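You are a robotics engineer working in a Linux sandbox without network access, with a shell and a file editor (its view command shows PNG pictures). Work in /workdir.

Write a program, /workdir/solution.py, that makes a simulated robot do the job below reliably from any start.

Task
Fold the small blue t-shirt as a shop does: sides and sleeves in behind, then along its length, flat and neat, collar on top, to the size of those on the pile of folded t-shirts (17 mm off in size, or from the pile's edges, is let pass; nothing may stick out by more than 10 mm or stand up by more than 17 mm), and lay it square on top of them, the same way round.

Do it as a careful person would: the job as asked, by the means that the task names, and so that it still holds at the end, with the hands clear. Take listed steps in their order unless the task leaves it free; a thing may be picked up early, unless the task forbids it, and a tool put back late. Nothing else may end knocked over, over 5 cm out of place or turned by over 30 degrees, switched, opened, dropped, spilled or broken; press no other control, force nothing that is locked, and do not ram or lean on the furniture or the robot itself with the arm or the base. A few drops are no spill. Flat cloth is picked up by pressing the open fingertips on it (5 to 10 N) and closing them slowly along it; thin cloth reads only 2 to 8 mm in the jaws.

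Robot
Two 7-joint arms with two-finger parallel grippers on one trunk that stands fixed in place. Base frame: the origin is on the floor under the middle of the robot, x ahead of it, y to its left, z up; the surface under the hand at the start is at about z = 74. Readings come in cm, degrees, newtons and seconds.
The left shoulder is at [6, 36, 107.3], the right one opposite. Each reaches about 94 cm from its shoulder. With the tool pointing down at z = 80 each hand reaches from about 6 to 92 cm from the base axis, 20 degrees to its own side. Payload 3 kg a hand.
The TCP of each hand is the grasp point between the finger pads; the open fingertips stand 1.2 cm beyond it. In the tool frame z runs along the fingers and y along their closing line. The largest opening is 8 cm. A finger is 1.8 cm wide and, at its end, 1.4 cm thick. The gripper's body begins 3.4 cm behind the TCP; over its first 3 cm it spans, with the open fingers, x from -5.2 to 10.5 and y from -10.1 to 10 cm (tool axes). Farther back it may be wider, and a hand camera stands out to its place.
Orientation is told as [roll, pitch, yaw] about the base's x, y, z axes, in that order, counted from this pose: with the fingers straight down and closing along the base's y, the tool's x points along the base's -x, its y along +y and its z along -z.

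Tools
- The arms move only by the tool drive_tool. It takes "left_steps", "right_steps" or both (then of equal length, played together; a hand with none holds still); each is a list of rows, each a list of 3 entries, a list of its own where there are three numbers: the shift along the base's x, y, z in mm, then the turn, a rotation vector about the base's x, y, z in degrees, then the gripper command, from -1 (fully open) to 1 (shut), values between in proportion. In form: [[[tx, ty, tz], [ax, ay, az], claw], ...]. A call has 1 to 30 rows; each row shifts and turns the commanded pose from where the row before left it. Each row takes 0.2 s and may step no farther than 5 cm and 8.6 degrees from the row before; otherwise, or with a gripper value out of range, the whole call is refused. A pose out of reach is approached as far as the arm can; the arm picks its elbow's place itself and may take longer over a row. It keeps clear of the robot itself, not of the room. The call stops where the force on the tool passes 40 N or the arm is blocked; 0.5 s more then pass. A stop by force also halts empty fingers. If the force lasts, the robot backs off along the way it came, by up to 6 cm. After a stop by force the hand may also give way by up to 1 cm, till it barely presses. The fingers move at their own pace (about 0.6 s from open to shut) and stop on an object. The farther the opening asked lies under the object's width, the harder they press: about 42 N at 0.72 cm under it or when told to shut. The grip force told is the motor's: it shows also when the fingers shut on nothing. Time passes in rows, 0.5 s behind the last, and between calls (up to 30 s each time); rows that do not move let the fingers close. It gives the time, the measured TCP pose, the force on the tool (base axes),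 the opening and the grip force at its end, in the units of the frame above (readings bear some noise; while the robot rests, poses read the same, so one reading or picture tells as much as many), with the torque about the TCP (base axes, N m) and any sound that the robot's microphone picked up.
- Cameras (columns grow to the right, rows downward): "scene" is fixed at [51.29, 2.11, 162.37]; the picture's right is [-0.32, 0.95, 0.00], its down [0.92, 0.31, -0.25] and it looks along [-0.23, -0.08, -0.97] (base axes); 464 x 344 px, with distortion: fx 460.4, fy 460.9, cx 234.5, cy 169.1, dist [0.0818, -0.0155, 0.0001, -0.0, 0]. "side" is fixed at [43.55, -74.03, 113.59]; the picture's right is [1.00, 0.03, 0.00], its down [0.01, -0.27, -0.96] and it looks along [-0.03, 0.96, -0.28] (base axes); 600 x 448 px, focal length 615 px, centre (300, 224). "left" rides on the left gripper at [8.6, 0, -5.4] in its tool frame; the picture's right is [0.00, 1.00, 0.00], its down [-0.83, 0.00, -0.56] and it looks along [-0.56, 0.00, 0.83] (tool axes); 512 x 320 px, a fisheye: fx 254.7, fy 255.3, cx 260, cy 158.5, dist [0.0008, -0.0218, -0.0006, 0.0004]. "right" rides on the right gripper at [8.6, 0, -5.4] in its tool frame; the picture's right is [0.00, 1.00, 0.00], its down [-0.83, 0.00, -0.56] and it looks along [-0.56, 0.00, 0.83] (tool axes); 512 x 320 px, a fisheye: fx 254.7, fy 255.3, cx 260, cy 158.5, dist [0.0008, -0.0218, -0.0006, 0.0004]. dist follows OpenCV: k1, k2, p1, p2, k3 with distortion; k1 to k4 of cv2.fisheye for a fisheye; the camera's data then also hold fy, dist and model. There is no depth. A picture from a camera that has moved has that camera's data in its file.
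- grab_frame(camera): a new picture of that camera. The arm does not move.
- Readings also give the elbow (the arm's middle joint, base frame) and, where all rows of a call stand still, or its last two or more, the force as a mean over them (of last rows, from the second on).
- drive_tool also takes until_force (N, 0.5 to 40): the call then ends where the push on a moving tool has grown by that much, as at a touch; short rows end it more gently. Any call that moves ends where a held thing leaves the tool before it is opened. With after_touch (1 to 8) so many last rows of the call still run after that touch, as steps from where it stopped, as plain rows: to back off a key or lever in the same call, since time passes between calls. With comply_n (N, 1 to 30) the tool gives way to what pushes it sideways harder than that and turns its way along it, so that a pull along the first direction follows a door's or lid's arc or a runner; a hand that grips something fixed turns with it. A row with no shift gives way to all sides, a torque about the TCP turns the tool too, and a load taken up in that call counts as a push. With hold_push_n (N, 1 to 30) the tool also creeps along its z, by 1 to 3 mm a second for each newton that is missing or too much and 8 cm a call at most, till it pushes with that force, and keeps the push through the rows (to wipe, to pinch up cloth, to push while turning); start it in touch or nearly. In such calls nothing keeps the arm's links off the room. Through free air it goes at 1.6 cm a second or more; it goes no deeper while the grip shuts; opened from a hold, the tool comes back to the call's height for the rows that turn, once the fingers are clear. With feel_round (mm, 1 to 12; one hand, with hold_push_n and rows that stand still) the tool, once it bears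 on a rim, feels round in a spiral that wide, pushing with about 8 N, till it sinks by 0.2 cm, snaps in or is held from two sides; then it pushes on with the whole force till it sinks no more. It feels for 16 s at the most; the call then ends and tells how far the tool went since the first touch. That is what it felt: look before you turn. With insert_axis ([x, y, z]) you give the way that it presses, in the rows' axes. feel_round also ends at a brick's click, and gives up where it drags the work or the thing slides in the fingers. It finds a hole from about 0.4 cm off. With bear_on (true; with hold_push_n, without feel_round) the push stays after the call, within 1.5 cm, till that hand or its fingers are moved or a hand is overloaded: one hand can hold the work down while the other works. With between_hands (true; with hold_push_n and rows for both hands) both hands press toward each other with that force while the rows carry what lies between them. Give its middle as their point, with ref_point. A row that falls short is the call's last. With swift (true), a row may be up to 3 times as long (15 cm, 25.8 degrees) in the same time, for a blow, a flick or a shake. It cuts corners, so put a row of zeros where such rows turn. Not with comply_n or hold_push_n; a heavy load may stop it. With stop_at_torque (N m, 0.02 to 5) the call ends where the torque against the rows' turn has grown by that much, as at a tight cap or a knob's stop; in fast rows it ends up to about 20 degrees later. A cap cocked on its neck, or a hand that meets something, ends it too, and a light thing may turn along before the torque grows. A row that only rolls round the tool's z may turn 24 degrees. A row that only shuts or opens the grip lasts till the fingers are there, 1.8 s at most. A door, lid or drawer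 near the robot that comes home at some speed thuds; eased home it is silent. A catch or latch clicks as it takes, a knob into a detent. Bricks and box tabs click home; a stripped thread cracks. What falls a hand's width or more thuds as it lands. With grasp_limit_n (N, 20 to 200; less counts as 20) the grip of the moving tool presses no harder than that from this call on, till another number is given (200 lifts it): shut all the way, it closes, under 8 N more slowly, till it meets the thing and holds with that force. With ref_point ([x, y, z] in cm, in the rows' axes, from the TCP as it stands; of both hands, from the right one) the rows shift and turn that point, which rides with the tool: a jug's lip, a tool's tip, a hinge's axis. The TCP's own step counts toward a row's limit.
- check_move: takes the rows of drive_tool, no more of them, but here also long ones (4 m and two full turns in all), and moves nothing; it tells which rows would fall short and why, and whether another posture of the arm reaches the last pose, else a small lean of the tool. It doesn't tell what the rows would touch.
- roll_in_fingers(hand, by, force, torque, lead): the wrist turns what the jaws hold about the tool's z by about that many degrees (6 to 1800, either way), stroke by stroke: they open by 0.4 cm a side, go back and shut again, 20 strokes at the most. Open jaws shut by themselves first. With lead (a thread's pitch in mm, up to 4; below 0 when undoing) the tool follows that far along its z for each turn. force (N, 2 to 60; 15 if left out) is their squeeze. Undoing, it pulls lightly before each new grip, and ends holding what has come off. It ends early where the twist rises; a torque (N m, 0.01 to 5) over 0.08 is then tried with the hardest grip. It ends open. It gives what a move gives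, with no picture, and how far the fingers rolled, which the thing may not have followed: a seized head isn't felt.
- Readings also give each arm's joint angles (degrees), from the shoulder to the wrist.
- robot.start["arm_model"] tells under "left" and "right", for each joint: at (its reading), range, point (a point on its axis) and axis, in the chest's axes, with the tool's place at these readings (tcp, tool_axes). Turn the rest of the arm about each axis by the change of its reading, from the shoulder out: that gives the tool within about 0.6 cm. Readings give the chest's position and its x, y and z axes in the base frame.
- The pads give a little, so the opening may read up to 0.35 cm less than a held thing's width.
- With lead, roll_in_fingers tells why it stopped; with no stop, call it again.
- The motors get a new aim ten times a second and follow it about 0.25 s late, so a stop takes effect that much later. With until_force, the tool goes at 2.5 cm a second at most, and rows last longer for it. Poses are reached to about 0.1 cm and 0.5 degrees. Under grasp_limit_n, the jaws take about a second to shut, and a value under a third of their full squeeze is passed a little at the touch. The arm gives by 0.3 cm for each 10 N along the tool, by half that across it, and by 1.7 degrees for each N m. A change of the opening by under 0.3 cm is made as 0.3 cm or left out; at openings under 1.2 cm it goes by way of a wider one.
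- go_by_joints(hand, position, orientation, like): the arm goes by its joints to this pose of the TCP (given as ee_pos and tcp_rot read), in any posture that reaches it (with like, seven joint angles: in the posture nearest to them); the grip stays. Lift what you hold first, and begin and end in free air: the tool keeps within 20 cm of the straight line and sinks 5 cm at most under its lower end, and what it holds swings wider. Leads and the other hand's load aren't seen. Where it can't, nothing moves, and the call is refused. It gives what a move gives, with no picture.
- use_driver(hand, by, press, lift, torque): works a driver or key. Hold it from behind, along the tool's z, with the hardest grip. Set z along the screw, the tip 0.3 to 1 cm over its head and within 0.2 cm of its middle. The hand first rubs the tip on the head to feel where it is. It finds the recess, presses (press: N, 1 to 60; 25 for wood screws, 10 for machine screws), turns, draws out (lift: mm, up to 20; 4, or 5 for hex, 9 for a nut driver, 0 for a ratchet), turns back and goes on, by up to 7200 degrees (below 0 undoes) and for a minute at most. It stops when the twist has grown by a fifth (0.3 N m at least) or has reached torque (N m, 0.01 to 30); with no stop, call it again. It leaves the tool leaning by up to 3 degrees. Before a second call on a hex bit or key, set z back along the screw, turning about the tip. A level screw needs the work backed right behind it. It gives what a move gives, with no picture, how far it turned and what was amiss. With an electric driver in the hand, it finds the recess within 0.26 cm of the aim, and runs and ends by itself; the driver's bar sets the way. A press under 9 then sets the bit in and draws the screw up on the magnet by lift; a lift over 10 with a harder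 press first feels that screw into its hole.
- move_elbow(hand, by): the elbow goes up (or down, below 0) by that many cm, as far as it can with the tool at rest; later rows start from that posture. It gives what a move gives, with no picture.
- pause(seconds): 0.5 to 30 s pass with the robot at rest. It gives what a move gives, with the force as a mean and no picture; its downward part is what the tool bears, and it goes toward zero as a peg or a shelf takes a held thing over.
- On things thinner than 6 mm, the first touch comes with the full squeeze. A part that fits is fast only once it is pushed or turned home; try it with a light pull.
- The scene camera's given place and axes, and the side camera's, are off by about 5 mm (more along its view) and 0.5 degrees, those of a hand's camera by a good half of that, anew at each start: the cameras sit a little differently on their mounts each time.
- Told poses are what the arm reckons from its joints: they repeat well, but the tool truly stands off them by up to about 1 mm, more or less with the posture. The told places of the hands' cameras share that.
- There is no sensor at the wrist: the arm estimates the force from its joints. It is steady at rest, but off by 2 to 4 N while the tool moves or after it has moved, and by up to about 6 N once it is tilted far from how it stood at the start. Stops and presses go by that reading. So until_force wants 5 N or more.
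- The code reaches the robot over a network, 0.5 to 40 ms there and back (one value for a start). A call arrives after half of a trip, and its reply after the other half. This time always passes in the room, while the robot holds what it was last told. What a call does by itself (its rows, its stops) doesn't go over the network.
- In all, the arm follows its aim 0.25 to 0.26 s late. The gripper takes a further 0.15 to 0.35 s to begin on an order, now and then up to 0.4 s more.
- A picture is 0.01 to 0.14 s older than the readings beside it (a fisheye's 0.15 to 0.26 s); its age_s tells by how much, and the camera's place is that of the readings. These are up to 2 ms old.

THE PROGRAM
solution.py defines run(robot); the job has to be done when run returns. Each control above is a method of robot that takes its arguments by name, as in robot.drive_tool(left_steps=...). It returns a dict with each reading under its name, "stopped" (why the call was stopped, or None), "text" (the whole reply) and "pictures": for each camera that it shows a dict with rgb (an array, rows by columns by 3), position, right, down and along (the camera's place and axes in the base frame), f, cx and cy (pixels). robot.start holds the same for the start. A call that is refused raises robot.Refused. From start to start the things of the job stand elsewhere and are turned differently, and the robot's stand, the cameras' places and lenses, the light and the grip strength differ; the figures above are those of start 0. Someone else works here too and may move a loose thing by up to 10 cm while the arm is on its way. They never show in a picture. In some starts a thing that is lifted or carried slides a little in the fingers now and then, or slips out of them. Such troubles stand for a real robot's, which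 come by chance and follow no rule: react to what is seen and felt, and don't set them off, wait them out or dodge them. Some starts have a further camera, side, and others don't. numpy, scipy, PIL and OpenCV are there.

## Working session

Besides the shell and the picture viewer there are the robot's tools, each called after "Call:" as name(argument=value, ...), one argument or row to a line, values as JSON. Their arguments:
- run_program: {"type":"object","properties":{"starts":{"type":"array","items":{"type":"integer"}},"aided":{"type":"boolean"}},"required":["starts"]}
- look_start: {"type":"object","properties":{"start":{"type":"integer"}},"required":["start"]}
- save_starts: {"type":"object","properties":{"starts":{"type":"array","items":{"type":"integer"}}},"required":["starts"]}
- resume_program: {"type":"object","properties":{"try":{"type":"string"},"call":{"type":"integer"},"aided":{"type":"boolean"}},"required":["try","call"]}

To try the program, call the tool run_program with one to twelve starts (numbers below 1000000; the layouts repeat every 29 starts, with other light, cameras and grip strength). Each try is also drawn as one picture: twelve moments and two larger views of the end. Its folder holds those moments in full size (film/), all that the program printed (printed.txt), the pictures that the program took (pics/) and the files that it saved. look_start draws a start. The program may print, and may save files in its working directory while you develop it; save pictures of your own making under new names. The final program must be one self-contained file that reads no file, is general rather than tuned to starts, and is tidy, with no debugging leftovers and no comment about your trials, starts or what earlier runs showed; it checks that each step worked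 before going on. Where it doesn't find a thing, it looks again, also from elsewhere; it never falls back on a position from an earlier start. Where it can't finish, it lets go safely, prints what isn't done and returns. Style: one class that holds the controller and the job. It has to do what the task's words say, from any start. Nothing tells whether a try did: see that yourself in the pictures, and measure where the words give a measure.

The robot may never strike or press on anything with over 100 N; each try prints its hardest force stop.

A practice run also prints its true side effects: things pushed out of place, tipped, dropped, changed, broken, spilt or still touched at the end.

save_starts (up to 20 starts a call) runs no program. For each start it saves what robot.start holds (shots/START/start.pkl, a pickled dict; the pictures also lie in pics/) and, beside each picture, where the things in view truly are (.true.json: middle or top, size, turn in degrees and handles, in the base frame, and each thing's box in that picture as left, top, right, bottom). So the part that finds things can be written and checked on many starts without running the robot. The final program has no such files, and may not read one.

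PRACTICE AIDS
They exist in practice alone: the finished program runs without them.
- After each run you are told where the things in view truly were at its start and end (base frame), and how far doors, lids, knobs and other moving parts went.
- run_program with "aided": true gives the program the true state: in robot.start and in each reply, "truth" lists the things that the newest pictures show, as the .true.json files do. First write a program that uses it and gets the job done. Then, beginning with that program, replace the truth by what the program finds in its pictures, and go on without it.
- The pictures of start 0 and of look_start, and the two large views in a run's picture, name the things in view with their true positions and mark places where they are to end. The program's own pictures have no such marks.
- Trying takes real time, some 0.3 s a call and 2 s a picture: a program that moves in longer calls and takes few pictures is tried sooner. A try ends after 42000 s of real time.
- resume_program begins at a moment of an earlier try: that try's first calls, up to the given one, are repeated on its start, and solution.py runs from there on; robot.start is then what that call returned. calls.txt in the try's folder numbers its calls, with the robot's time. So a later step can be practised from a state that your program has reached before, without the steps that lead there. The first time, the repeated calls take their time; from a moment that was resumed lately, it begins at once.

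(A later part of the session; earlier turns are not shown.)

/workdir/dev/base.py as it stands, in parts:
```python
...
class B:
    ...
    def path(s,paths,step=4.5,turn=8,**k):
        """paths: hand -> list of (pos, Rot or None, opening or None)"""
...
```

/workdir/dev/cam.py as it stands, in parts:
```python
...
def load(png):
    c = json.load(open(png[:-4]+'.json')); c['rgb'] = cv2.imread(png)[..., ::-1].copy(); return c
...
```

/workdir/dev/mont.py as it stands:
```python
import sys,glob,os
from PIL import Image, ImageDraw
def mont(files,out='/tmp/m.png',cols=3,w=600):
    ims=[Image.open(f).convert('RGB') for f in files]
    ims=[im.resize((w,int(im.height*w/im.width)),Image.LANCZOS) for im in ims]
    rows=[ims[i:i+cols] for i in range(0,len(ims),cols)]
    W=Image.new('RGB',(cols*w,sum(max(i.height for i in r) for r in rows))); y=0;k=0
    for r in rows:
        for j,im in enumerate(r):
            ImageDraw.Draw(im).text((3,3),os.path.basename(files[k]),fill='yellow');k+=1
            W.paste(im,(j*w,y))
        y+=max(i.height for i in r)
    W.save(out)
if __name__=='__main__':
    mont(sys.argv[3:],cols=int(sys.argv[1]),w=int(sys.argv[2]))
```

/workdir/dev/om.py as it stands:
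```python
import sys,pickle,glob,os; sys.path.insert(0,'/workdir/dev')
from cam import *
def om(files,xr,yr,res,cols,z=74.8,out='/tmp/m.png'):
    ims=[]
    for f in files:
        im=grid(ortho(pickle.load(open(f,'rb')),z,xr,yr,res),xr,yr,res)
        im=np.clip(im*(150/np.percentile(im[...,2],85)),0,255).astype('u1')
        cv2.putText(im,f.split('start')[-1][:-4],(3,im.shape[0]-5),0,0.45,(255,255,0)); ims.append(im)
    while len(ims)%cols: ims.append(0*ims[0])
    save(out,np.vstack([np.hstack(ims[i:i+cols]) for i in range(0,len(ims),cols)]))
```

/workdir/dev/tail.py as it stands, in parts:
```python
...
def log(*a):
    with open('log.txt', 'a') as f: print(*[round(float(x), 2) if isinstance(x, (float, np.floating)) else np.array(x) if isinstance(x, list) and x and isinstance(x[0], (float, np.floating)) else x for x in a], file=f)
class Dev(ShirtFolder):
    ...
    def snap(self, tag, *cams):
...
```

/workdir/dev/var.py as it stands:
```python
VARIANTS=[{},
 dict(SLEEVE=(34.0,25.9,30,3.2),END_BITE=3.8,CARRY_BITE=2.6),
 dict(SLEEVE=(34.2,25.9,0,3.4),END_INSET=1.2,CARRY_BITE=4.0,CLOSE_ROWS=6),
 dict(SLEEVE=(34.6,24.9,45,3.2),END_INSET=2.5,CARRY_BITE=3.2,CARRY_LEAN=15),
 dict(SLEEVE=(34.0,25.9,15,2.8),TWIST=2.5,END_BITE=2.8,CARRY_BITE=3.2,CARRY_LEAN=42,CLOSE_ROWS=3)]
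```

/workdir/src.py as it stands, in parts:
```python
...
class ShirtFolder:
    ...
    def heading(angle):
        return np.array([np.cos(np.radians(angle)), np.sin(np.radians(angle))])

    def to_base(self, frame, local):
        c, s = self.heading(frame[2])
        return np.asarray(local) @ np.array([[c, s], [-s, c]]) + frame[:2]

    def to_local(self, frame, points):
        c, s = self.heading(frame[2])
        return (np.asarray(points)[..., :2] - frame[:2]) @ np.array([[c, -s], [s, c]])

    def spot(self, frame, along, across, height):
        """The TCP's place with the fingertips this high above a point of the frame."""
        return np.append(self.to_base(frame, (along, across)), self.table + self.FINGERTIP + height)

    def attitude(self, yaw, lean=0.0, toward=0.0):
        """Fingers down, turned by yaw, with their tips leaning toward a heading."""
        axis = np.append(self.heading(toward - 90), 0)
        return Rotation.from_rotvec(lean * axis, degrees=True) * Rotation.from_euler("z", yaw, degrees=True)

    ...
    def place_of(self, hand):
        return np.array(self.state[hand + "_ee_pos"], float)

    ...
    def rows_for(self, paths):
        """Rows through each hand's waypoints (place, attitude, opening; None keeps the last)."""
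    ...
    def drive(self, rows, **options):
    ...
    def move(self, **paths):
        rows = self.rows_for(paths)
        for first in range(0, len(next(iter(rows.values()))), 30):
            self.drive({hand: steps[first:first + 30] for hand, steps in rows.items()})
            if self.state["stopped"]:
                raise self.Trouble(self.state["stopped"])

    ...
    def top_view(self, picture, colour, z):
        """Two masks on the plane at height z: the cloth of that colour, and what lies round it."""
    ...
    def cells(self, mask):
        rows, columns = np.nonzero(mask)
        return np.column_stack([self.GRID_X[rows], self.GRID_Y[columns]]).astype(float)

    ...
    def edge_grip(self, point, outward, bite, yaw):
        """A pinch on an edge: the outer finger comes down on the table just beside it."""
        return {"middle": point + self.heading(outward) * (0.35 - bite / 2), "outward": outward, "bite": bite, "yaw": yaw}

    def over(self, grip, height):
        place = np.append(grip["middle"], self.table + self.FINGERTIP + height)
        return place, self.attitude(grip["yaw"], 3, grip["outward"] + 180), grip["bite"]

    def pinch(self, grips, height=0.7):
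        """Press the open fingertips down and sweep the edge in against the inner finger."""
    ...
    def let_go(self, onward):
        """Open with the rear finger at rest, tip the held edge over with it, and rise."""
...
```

View /tmp/m.png

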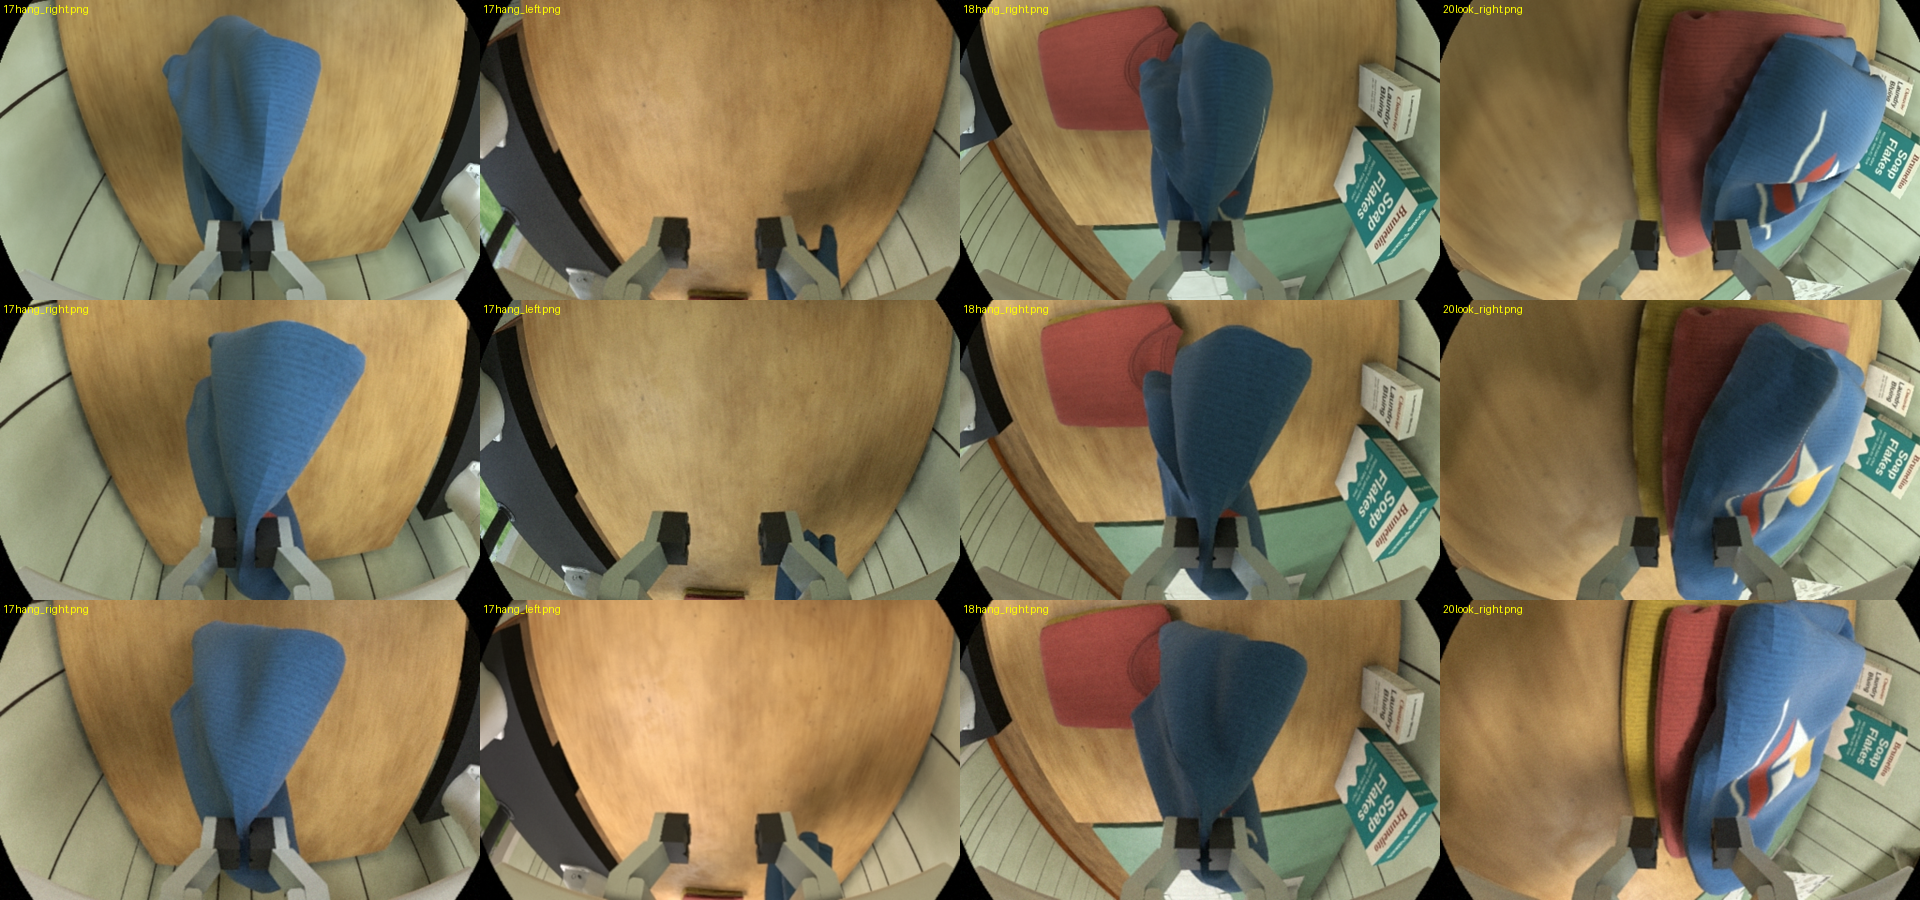

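```bash
cd /workdir; sed -n 38,56p runs/007_start207/calls.txt | cut -c1-200; grep -n -A3 "^packet" runs/007_start207/log.txt | cut -c1-200;  grep -B4 "^packet" runs/007_start207/log.txt | cut -c1-250; python3 - <<'E'
import json,glob
for f in glob.glob('/workdir/shots/4/pics/*right*.true.json'):
    for t in json.load(open(f))['things']: print({k:v for k,v in t.items() if k!='box'})
E
```

```text
38 36.7 s grab_frame
39 38.3 s drive_tool
40 39.2 s drive_tool
41 41.5 s drive_tool
42 41.6 s grab_frame
43 41.6 s grab_frame
44 44.9 s drive_tool
45 44.9 s grab_frame
46 45.0 s grab_frame
47 47.4 s drive_tool
48 47.4 s grab_frame
49 47.4 s grab_frame
50 50.3 s drive_tool
51 50.3 s grab_frame
52 51.8 s drive_tool
53 52.9 s drive_tool
54 55.2 s drive_tool
55 55.2 s grab_frame
56 58.5 s drive_tool
57:packet [30.9   5.51 -4.82] [18.49 17.61] 23.27 22.04
58-  t=51.8  |r [55.82, 3.36, 81.04] err[ 0.09 -0.05 -0.16] F[0.1, -0.2, 0.6] o4.03 g0
59-    J [27.79, -23.08, 127.9] [26.9, 36.5, 11.8, 109.0, -16.0, 33.6, -35.7]
60-  t=52.9  |r [55.83, 3.33, 76.62] err[ 0.1  -0.08 -0.18] F[0.9, 0.0, 1.1] o4.03 g0
    J [36.29, 30.69, 118.39] [3.4, 56.8, 25.3, 69.6, -24.7, 58.7, -61.4] [35.19, -26.18, 118.19] [15.5, 56.0, 11.8, 66.9, -11.5, 58.1, -58.9]
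  t=50.3  |l [57.47, 34.92, 100.23] err[0.08 0.02 0.03] F[-0.2, -1.4, 0.1] o3.04 g0 |r [58.71, -0.29, 97.0] err[ 0.05 -0.09 -0.2 ] F[0.2, -1.0, 0.1] o4.03 g0
    J [13.82, 35.52, 139.0] [-30.9, -1.0, 32.0, 130.5, 0.8, 50.3, -92.1] [23.39, -27.72, 133.72] [18.0, 21.9, 17.7, 105.3, -8.1, 53.8, -47.8]
  truth [[75.9, -0.8, 74.2], [75.9, 4.9, 74.2], [64.3, -5.0, 75.5], [64.8, 9.5, 75.0]] [73.9  1.9 74.2] 77.6 [[75.1, -7.1, 75.1], [75.7, 10.1, 74.9], [55.4, 11.1, 74.5], [53.9, -5.6, 75.2]]
packet [30.9   5.51 -4.82] [18.49 17.61] 23.27 22.04
{'name': 'small blue t-shirt', 'centre': [54.4, 3.0, 74.2], 'corners': [[65.0, -22.7, 74.3], [66.8, 27.8, 74.3], [31.9, 20.4, 74.2], [30.7, -12.9, 74.2]], 'top_z': 74.8, 'own_corners': [[30.7, -12.9, 74.2], [31.9, 20.4, 74.2], [66.8, 27.8, 74.3], [65.0, -22.7, 74.3]], 'lies_open': 1.0, 'neck': [74.7, 2.2, 74.2]}
{'name': 'folded red t-shirt', 'centre': [50.8, -43.1, 77.1], 'size': [18.9, 22.9, 2.1], 'yaw': -100.0, 'tilt': 0, 'foot_top_z': [76.1, 78.2]}
{'name': 'folded yellow t-shirt', 'centre': [50.6, -43.2, 75.0], 'size': [18.9, 22.9, 2.1], 'yaw': -103.0, 'tilt': 0, 'foot_top_z': [73.8, 76.2]}
```

```bash
cd /workdir; cat > dev/xbase.py <<'E'

class Exp(Dev):
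    PILE = np.array([50.8, -43.1, -10.0])
    def see(self, xy, tag='see', yaw=0, z=100):
        self.move(right=[(self.aim['right'][0] * (1, 1, 0) + (0, 0, max(86, self.aim['right'][0][2])), None, None), (np.array([*(np.array(xy) - 3 * self.heading(yaw)), z]), self.attitude(yaw, 12, yaw + 180), None)])
        p = self.snap(tag, 'right')[0]
        return self.report(p, tag)
    def report(self, p, tag):
        for t in self.truth or []:
            if 'blue t' in t['name']: log(tag, 'truth corners', t['corners'], 'neck', t['neck'], 'top', t['top_z']); self.blue = t
            if 'red t' in t['name']: log(tag, 'red', t['centre'], t['yaw'])
        return p
    def rect(self, p, z, guess):
        cloth, _ = self.top_view(p, 'blue', z)
        n, lab, st, _ = cv2.connectedComponentsWithStats(cloth.astype(np.uint8))
        pts = self.cells(lab == 1 + np.argmax(st[1:, 4]))
        m, size, a = cv2.minAreaRect(pts.astype(np.float32))
        k = round((guess - a) / 90); a += 90 * k
        if k % 2: size = size[::-1]
        log('rect', np.array([*m, a]), np.array(size))
        return np.array([*m, a]), size
def run(robot):
    Exp.go = go; Exp(robot).go()
E
cat > dev/x1.py <<'E'
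def go(s):
    f, size = s.rect(s.see((65, 2), 'a'), 75.3, 0)
    s.move(right=[(s.spot(f, 0, 0, 5), s.attitude(f[2]), 8.0), (s.spot(f, 0, 0, 1.8), None, None)])
    s.drive(s.rows_for({'right': [(None, None, None)] * 5}), hold_push_n=4)
    s.aim['right'][0][2] = s.place_of('right')[2] - 0.12
    z = s.aim['right'][0][2]
    goal = np.append(s.to_base(s.PILE, (25, 21)), s.PILE[2])
    s.move(right=[(None, s.attitude(f[2] + 40), None)])
    s.report(s.snap('spin', 'right', 'side')[0], 'spin')
    s.move(right=[(np.append(goal[:2], z), s.attitude(goal[2]), None)])
    f, size = s.rect(s.see(goal[:2], 'b'), 75.3, goal[2])
    corner = s.to_base(f, (-size[0] / 2 + 0.4, -size[1] / 2 + 0.4))
    d = f[2] + 220
    grip = s.edge_grip(corner, d, 4.2, d - 270)
    s.move(right=[s.over(grip, 6)])
    s.pinch({'right': grip}, 1.4)
    loc = s.to_local(f, s.aim['right'][0]); log('held at', loc)
    loc = np.array([-size[0] / 2 + 2.2, -size[1] / 2 + 1.9])
    end = s.to_base(s.PILE, loc); begin = s.aim['right'][0][:2]
    at = lambda u, h: (np.append(begin + (end - begin) * u, 75.2 + h), s.attitude(grip['yaw']), None)
    s.move(right=[at(0, 2), at(0.02, 4), at(0.05, 6.5), at(0.1, 7), at(0.2, 7), at(0.3, 7)])
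    s.report(s.snap('drag', 'right', 'side', 'scene')[0], 'drag')
    s.move(right=[at(0.4, 7), at(0.5, 7), at(0.6, 7)])
    s.report(s.snap('drag', 'right', 'side', 'scene')[0], 'drag')
    s.move(right=[at(0.7, 7), at(0.8, 7), at(0.9, 6.5), at(1, 5.4)])
    s.report(s.snap('drag', 'right', 'side', 'scene')[0], 'drag')
    s.let_go({'right': s.PILE[2] + 220})
    s.see(s.PILE[:2], 'c', z=104)
E
cat src.py dev/tail.py dev/var.py dev/xbase.py dev/x1.py > solution.py
```

```text
(no output)
```

Call:
resume_program(
  try="007_start207",
  call=51,
  aided=true,
)

```text
start 207: the program ran to its end; ended at 76 s after 31 calls; force stops 0; side effects: none; picture: runs/008_start207/film.png
truly, at the start (base frame, cm): small blue t-shirt middle [54.4, 3.0, 74.2], its own corners (two of the hem, then the upper outer ends) [[30.7, -12.9, 74.2], [31.9, 20.4, 74.2], [66.8, 27.8, 74.3], [65.0, -22.6, 74.3]], the middle of its top edge [74.7, 2.3, 74.2], 100% lying open; folded red t-shirt middle [50.8, -43.1, 77.1], turned -100.0 degrees; folded yellow t-shirt middle [50.6, -43.2, 75.0], turned -103.0 degrees
truly, at the end (base frame, cm): small blue t-shirt middle [48.8, -43.7, 79.2], its own corners (two of the hem, then the upper outer ends) [[59.7, -48.4, 78.7], [61.1, -42.7, 78.3], [48.6, -50.8, 79.7], [51.1, -36.2, 78.8]], the middle of its top edge [59.5, -44.4, 78.3], 26% lying open; folded red t-shirt middle [50.8, -43.1, 77.1], turned -100.0 degrees; folded yellow t-shirt middle [50.6, -43.2, 75.0], turned -103.0 degrees
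```

```bash
cd /workdir; grep -v "^    J" runs/008_start207/log.txt | cut -c1-200; rm -f /tmp/m.png; python3 dev/mont.py 4 480 $(ls runs/008_start207/[0-9]*_right.png runs/008_start207/*drag_scene.png)
```

```text
  t=53.2  |r [62.03, 2.05, 99.96] err[ 0.03  0.05 -0.04] F[1.1, 0.4, -0.1] o4.03 g0
a truth corners [[75.1, -7.1, 75.1], [75.7, 10.1, 74.9], [55.4, 11.1, 74.5], [53.9, -5.6, 75.2]] neck [73.9  1.9 74.2] top 77.6
rect [64.55  2.02 -3.95] [21.34 17.55]
  t=55.0  |r [64.57, 2.07, 77.01] err[0.02 0.05 0.01] F[-0.7, -0.1, 1.0] o8.00 g0
  t=56.5  |r [64.55, 2.08, 76.6] err[0.   0.06 0.12] F[-0.7, -0.3, 2.4] o8.00 g0
  t=58.0  |r [64.56, 2.03, 76.63] err[0.01 0.01 0.15] F[0.4, 0.1, 1.2] o8.00 g0
spin truth corners [[61.0, -10.4, 75.4], [78.5, 1.3, 75.2], [68.3, 15.2, 74.8], [51.8, 3.5, 74.6]] neck [72.1  7.7 74.2] top 77.6
  t=60.0  |r [79.03, -26.7, 76.56] err[-0.04  0.06  0.08] F[0.2, -0.2, 1.4] o8.00 g0
  t=61.7  |r [76.01, -26.71, 100.09] err[-0.06  0.05  0.09] F[0.7, -0.1, 0.1] o8.00 g0
b truth corners [[88.4, -37.1, 75.1], [91.1, -20.1, 74.8], [70.9, -16.6, 74.5], [67.7, -33.0, 75.2]] neck [ 88.4 -28.   74.2] top 77.6
b red [ 50.8 -43.1  77.1] -100.0
rect [ 79.17 -26.62 -10.78] [21.66 17.62]
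  t=63.9  |r [68.85, -32.03, 81.29] err[-0.03  0.04  0.09] F[0.0, -0.1, -0.7] o4.19 g0
  t=64.9  |r [68.84, -31.96, 76.65] err[-0.04  0.11  0.05] F[0.6, -0.4, 0.9] o4.19 g0
  t=66.8  |r [70.77, -30.92, 76.21] err[0.06 0.13 0.21] F[-2.0, -1.3, 5.3] o0.54 g41
pinch [(0.54, 41.2)]
held at [-7.48 -5.93]
  t=68.6  |r [61.82, -36.08, 82.15] err[-0.01  0.18 -0.05] F[1.4, 0.6, -0.8] o0.51 g41
drag truth corners [[78.4, -43.0, 75.5], [80.8, -26.0, 74.8], [60.5, -22.9, 74.9], [62.0, -38.4, 79.7]] neck [ 78.3 -33.9  74.2] top 82.4
drag red [ 50.8 -43.1  77.1] -100.0
  t=70.0  |r [52.96, -41.4, 82.08] err[ 0.01  0.06 -0.12] F[0.9, 1.1, 0.1] o0.51 g41
drag truth corners [[69.1, -47.3, 75.2], [72.9, -30.6, 75.0], [52.9, -27.9, 76.4], [52.4, -41.6, 80.1]] neck [ 70.  -38.3  74.2] top 82.3
drag red [ 50.8 -43.1  77.1] -100.0
  t=71.4  |r [41.15, -48.29, 80.66] err[0.05 0.11 0.06] F[3.5, 1.7, 1.2] o0.51 g41
drag truth corners [[58.9, -54.2, 78.3], [62.3, -37.2, 79.5], [41.9, -33.7, 79.6], [42.2, -50.9, 79.4]] neck [ 60.2 -44.   78.3] top 81.6
drag red [ 50.8 -43.1  77.1] -100.0
  t=73.4  |r [36.72, -50.86, 87.46] err[-0.05  0.04 -0.14] F[1.2, 0.3, -1.2] o3.01 g0
  t=75.8  |r [47.85, -42.96, 103.96] err[ 0.05  0.14 -0.04] F[0.5, -0.1, -0.5] o3.01 g0
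c truth corners [[58.0, -54.8, 78.3], [61.8, -38.0, 79.8], [41.2, -34.1, 79.6], [38.4, -50.1, 78.8]] neck [ 59.5 -44.4  78.3] top 81.6
c red [ 50.8 -43.1  77.1] -100.0
```

View /tmp/m.png

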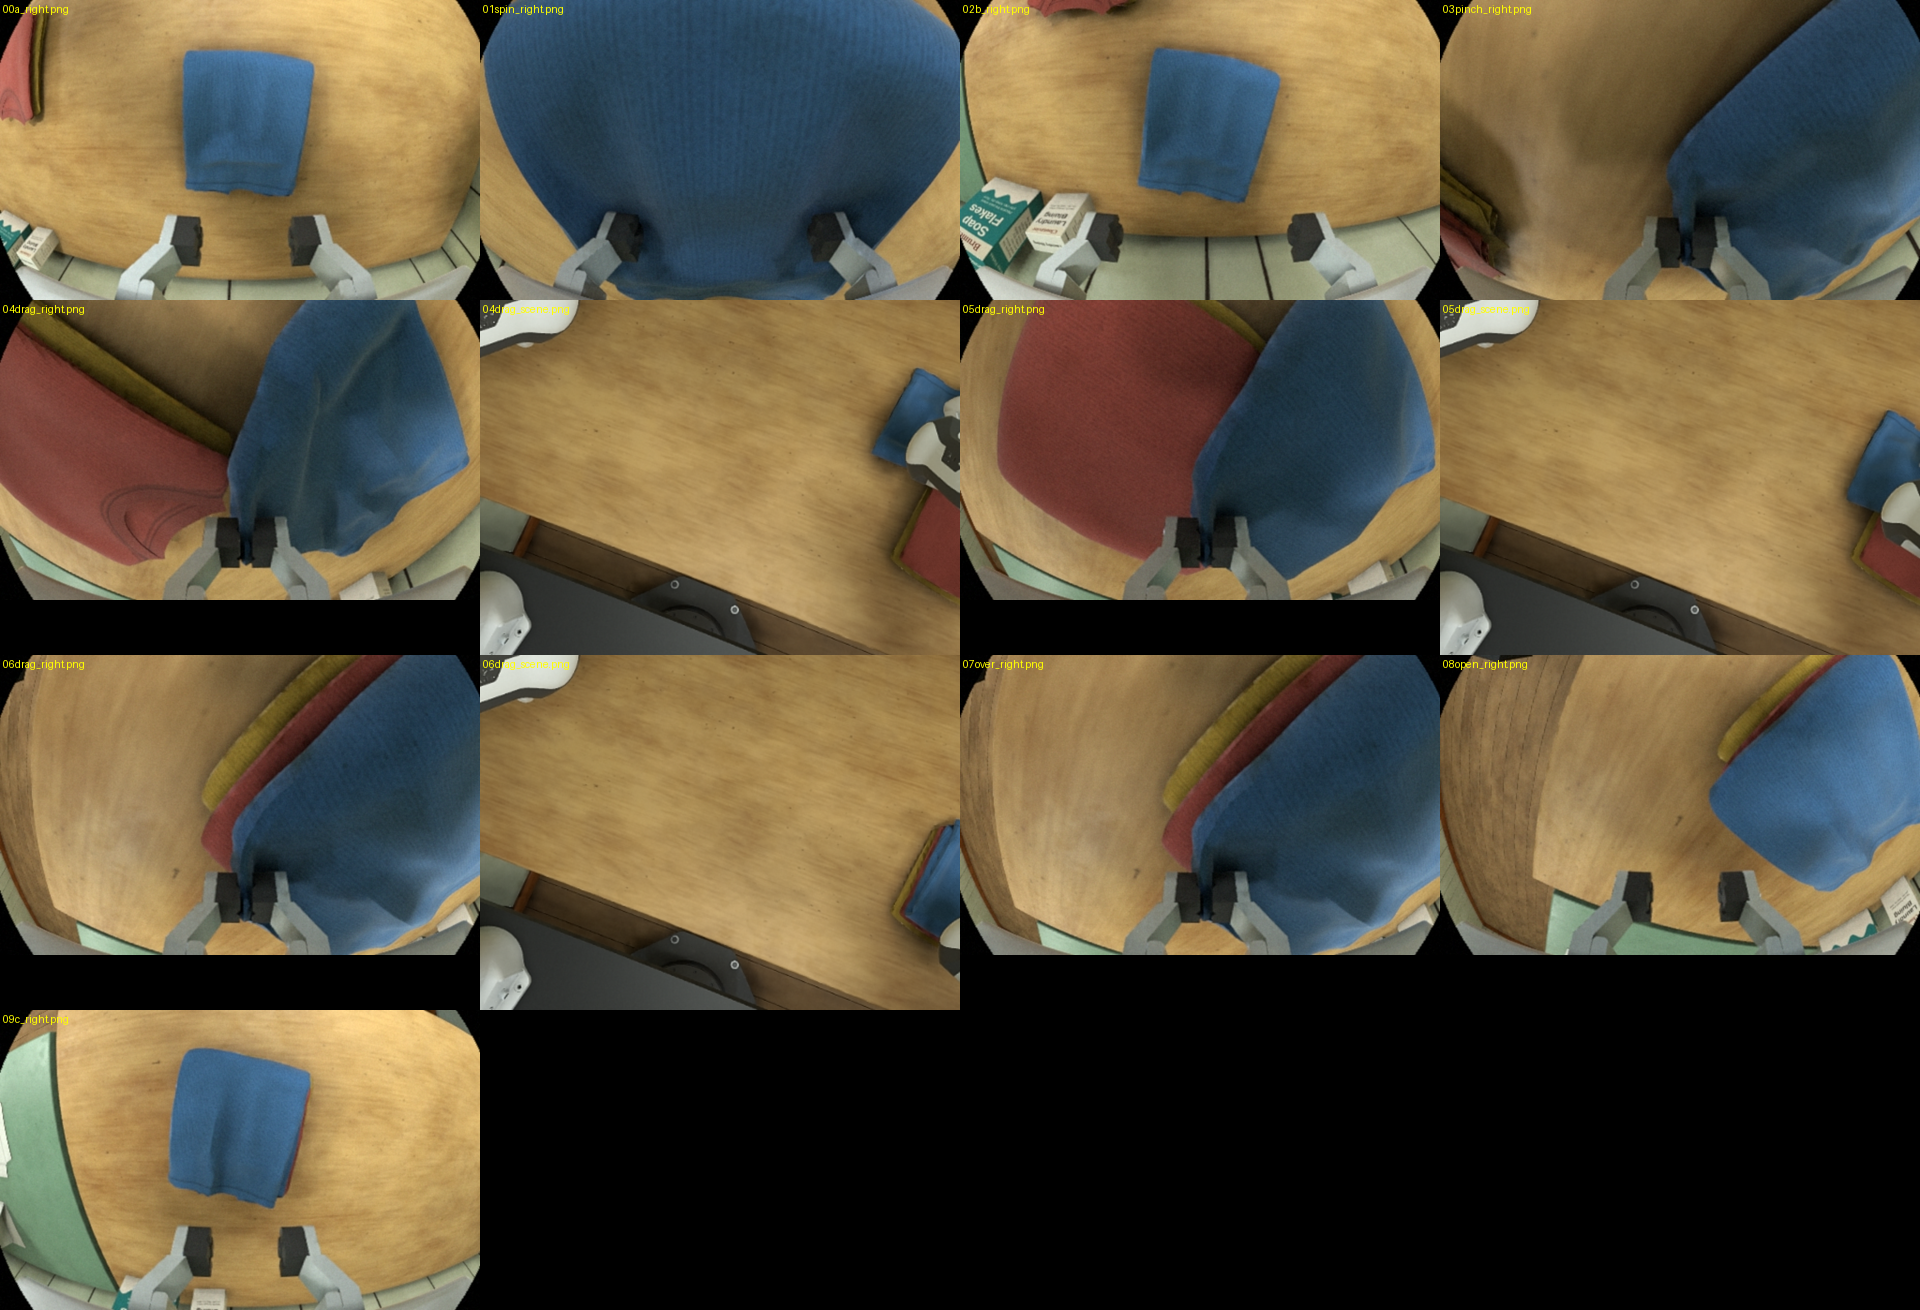

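```bash
cd /workdir
cat >> dev/xbase.py <<'E'
def shove(s, f, goal, base, force=4):
    s.move(right=[(s.spot(f, 0, 0, base + 6), s.attitude(f[2]), 8.0), (s.spot(f, 0, 0, base + 1.6), None, None)])
    s.drive(s.rows_for({'right': [(None, None, None)] * 5}), hold_push_n=force)
    z = s.aim['right'][0][2]
    s.move(right=[(np.append(goal[:2], z), s.attitude(goal[2]), None)])
Exp.shove = shove
E
cat > dev/x2.py <<'E'
def go(s):
    f = np.array([64.55, 2.02, -3.95]); size = (21.5, 17.6)
    ang = 75
    goal = np.append(s.to_base(s.PILE, 26.5 * s.heading(ang)), s.PILE[2] + ang - 40)
    s.shove(f, goal, 0)
    f, size = s.rect(s.see(goal[:2], 'b'), 75.3, goal[2])
    corner = s.to_base(f, (-size[0] / 2 + 0.4, -size[1] / 2 + 0.4))
    d = f[2] + 220
    grip = s.edge_grip(corner, d, 4.2, d - 270)
    s.move(right=[s.over(grip, 6)])
    s.pinch({'right': grip}, 1.4)
    begin = s.aim['right'][0][:2]; end = s.to_base(s.PILE, -10.5 * s.heading(ang))
    at = lambda u, h: (np.append(begin + (end - begin) * u, 75.2 + h), s.attitude(grip['yaw']), None)
    s.move(right=[at(0, 2), at(0.02, 4), at(0.05, 6.5), at(0.1, 7), at(0.2, 7), at(0.3, 7), at(0.4, 7), at(0.5, 7)])
    s.report(s.snap('drag', 'right')[0], 'drag')
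    s.move(right=[at(0.6, 7), at(0.7, 7), at(0.8, 7), at(0.9, 6.5), at(1, 5.4)])
    s.let_go({'right': d})
    f, size = s.rect(s.see(s.PILE[:2], 'c', z=104), 79.5, f[2])
    s.shove(f, s.PILE, 4.2)
    f, size = s.rect(s.see(s.PILE[:2], 'd', z=104), 79.5, s.PILE[2])
    s.shove(f, f + (1.5, -1.5, 0), 4.2)
    f, size = s.rect(s.see(s.PILE[:2], 'e', z=104), 79.5, s.PILE[2])
E
cat src.py dev/tail.py dev/var.py dev/xbase.py dev/x2.py > solution.py
```

```text
(no output)
```

Call:
resume_program(
  try="007_start207",
  call=51,
  aided=true,
)

```text
start 207: the program ran to its end; ended at 82 s after 27 calls; force stops 0; side effects: none; picture: runs/009_start207/film.png
truly, at the start (base frame, cm): small blue t-shirt middle [54.4, 3.0, 74.2], its own corners (two of the hem, then the upper outer ends) [[30.7, -12.9, 74.2], [31.9, 20.4, 74.2], [66.8, 27.8, 74.3], [65.0, -22.6, 74.3]], the middle of its top edge [74.7, 2.3, 74.2], 100% lying open; folded red t-shirt middle [50.8, -43.1, 77.1], turned -100.0 degrees; folded yellow t-shirt middle [50.6, -43.2, 75.0], turned -103.0 degrees
truly, at the end (base frame, cm): small blue t-shirt middle [50.1, -44.1, 79.2], its own corners (two of the hem, then the upper outer ends) [[61.8, -42.0, 78.7], [59.1, -35.3, 78.3], [54.1, -50.1, 79.4], [47.3, -36.7, 78.8]], the middle of its top edge [58.8, -38.1, 78.3], 26% lying open; folded red t-shirt middle [50.8, -43.1, 77.1], turned -100.0 degrees; folded yellow t-shirt middle [50.6, -43.2, 75.0], turned -103.0 degrees
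```

```bash
cd /workdir; grep -v "^    J" runs/009_start207/log.txt | cut -c1-200; rm -f /tmp/m.png; python3 dev/mont.py 4 480 $(ls runs/009_start207/[0-9]*_right.png)
```

```text
  t=53.2  |r [64.59, 2.07, 76.95] err[0.04 0.05 0.15] F[0.8, 0.7, 1.6] o8.00 g0
  t=54.7  |r [64.56, 2.1, 76.57] err[0.01 0.08 0.12] F[0.1, 0.9, 3.5] o8.00 g0
  t=56.2  |r [61.95, -18.96, 76.55] err[-0.05  0.12  0.1 ] F[0.5, 2.3, 1.3] o8.00 g0
  t=58.0  |r [59.03, -19.05, 100.05] err[0.03 0.03 0.05] F[0.5, 0.4, -0.9] o8.00 g0
b truth corners [[56.4, -30.6, 75.1], [75.7, -22.0, 75.1], [67.9, -6.5, 74.7], [49.7, -15.3, 74.5]] neck [ 70.3 -14.5  74.2] top 77.6
b red [ 50.8 -43.1  77.1] -100.0
rect [ 61.99 -18.93  25.07] [21.41 17.5 ]
  t=59.8  |r [56.93, -29.25, 81.23] err[0.   0.03 0.03] F[0.1, 0.3, -1.5] o4.19 g0
  t=60.7  |r [56.95, -29.25, 76.69] err[0.02 0.03 0.09] F[-0.1, -0.8, 1.1] o4.19 g0
  t=62.6  |r [57.82, -27.28, 76.19] err[0.01 0.09 0.21] F[-0.2, -1.4, 5.7] o0.61 g21
pinch [(0.61, 21.4)]
  t=64.7  |r [52.16, -39.89, 82.25] err[0.07 0.11 0.05] F[1.5, 1.6, -0.5] o0.54 g41
drag truth corners [[51.5, -40.3, 80.3], [69.1, -35.3, 75.4], [61.3, -19.7, 74.9], [43.5, -28.8, 76.7]] neck [ 64.  -27.6  74.2] top 82.5
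drag red [ 50.8 -43.1  77.1] -100.0
  t=66.3  |r [46.42, -52.51, 80.67] err[0.06 0.11 0.07] F[1.1, 1.9, 1.0] o0.54 g40
  t=68.2  |r [44.36, -57.02, 87.61] err[0.11 0.13 0.01] F[0.8, 0.3, -0.9] o3.04 g0
  t=70.1  |r [47.86, -42.97, 104.02] err[0.06 0.13 0.02] F[-0.6, -0.4, -0.3] o3.04 g0
c truth corners [[45.6, -54.9, 78.4], [63.7, -46.4, 77.9], [56.3, -31.0, 78.5], [38.0, -40.5, 79.5]] neck [ 58.7 -37.9  78.3] top 81.6
c red [ 50.8 -43.1  77.1] -100.0
rect [ 50.5  -43.5   26.57] [21.2  18.16]
  t=71.7  |r [50.5, -43.36, 81.09] err[0.   0.14 0.09] F[0.8, 0.2, 1.2] o8.00 g0
  t=73.2  |r [50.53, -43.38, 80.76] err[0.03 0.12 0.12] F[1.1, 0.2, 2.7] o8.00 g0
  t=74.7  |r [50.83, -42.98, 80.77] err[0.03 0.12 0.13] F[0.0, 0.6, 0.9] o8.00 g0
  t=76.6  |r [47.84, -43.01, 104.05] err[0.04 0.09 0.05] F[0.6, 0.7, -0.1] o8.00 g0
d truth corners [[45.3, -54.9, 78.8], [63.0, -47.9, 78.2], [57.1, -31.4, 79.0], [38.1, -40.2, 79.5]] neck [ 58.7 -37.9  78.3] top 81.5
d red [ 50.8 -43.1  77.1] -100.0
rect [ 50.37 -43.58  25.11] [21.33 18.14]
  t=78.2  |r [50.44, -43.44, 81.2] err[0.07 0.14 0.2 ] F[0.3, -0.7, 0.0] o8.00 g0
  t=79.7  |r [50.4, -43.49, 80.71] err[0.03 0.09 0.12] F[0.9, -0.2, 2.5] o8.00 g0
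  t=80.4  |r [51.89, -44.94, 80.67] err[0.02 0.14 0.08] F[-1.4, 1.8, 2.3] o8.00 g0
  t=82.3  |r [47.77, -43.0, 104.05] err[-0.03  0.1   0.05] F[0.4, 1.2, -1.2] o8.00 g0
e truth corners [[45.8, -55.3, 78.9], [63.5, -47.9, 77.2], [57.2, -31.9, 78.1], [38.5, -40.3, 79.0]] neck [ 58.8 -38.1  78.3] top 81.7
e red [ 50.8 -43.1  77.1] -100.0
rect [ 50.64 -43.77  23.2 ] [21.11 18.88]
```

View /tmp/m.png

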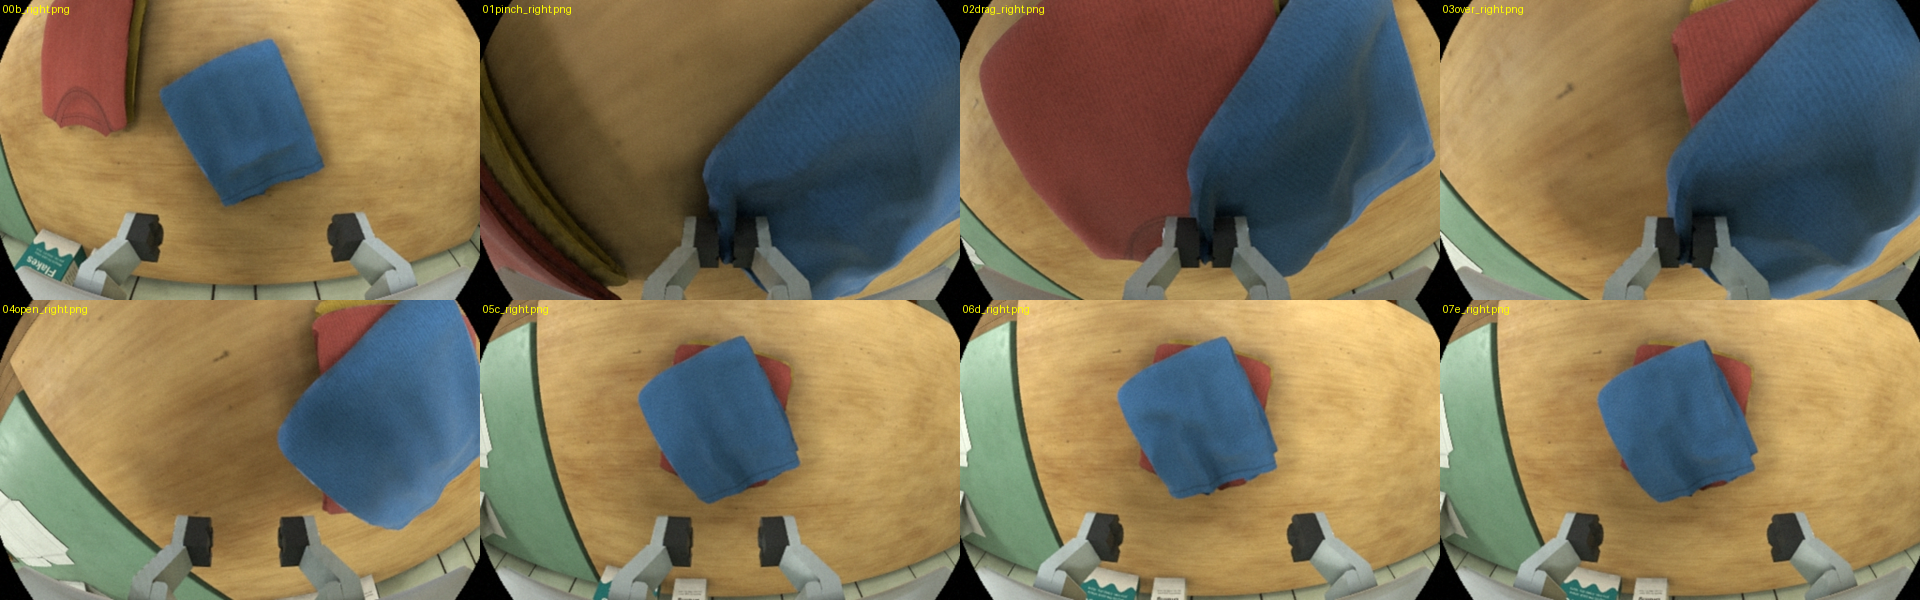

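```bash
cd /workdir
for s in 149 178 207 236 265; do echo $s $(grep -E "^pinch|^first|^strip|^close" runs/007_start$s/log.txt | tr '\n' ' '); done; rm -f /tmp/m.png; python3 - <<'E'
import sys; sys.path.insert(0,'dev')
from om import *
om([f'runs/007_start{s}/{t}.pkl' for t in ('05look_right','10look_left') for s in (149,178,207,236,265)],(27,79),(-16,22),0.1,5,z=74.6)
E
```

```text
149 close look [31.52 3.85 -1.99] 1.0 pinch [(0.23, 28.7), (0.33, 11.1)] first side [31.4 3.1 -2.01] 0.96 [-8.21 0. ] close look [31.61 3.31 -2.51] 0.94 pinch [(0.26, 24.3), (0.26, 28.6)] strip [31. 4.74 -3.04] 0.69 [18.28 18.02] pinch [(0.36, 29.4), (0.33, 28.7)] pinch [(0.36, 29.1)]
178 close look [31.47 3.08 -1.03] 0.87 pinch [(0.0, 8.3), (0.17, 31.2)] first side [30.72 1.99 -1.45] 0.76 [-7.54 -0.2 ] close look [30.98 3.17 -2.03] 0.95 pinch [(0.41, 8.8), (0.0, 24.9)] strip [31.21 3.84 -9.29] 0.6 [18.22 24.76] pinch [(0.0, 24.2), (0.2, 6.7)]
207 close look [31.24 3.87 -2.38] 0.98 pinch [(0.22, 37.7), (0.32, 18.3)] first side [30.63 3.37 -2.97] 0.98 [-8.64 0.01] close look [30.98 3.23 -2.23] 0.97 pinch [(0.29, 41.1), (0.32, 7.9)] strip [30.84 4.18 -2.83] 0.7 [18.3 16.77] pinch [(0.26, 41.0), (0.32, 41.7)] pinch [(0.8, 13.2)]
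236 close look [31.2 3.63 -1.93] 0.71 pinch [(0.36, 8.2), (0.27, 44.3)] first side [30.59 3.06 -1.85] 0.96 [-8.06 0.01] close look [31.43 2.7 -0.93] 0.64 pinch [(0.42, 10.5), (0.25, 14.9)] strip [31.17 2.68 -2.05] 0.53 [16.87 15.49] pinch [(0.36, 44.6), (0.23, 43.7)]
265 close look [31.25 3.69 -2.1 ] 0.88 pinch [(0.2, 32.4), (0.0, 1.6)] first side [31.12 3.4 -1.85] 0.96 [-10.19 0.04] close look [31.16 3.69 -2.15] 0.92 pinch [(0.27, 10.0), (0.34, 11.3)] strip [30.73 3.7 -1.35] 0.77 [19.68 16.49] pinch [(0.31, 33.1), (0.34, 33.3)] pinch [(0.41, 32.5)]
```

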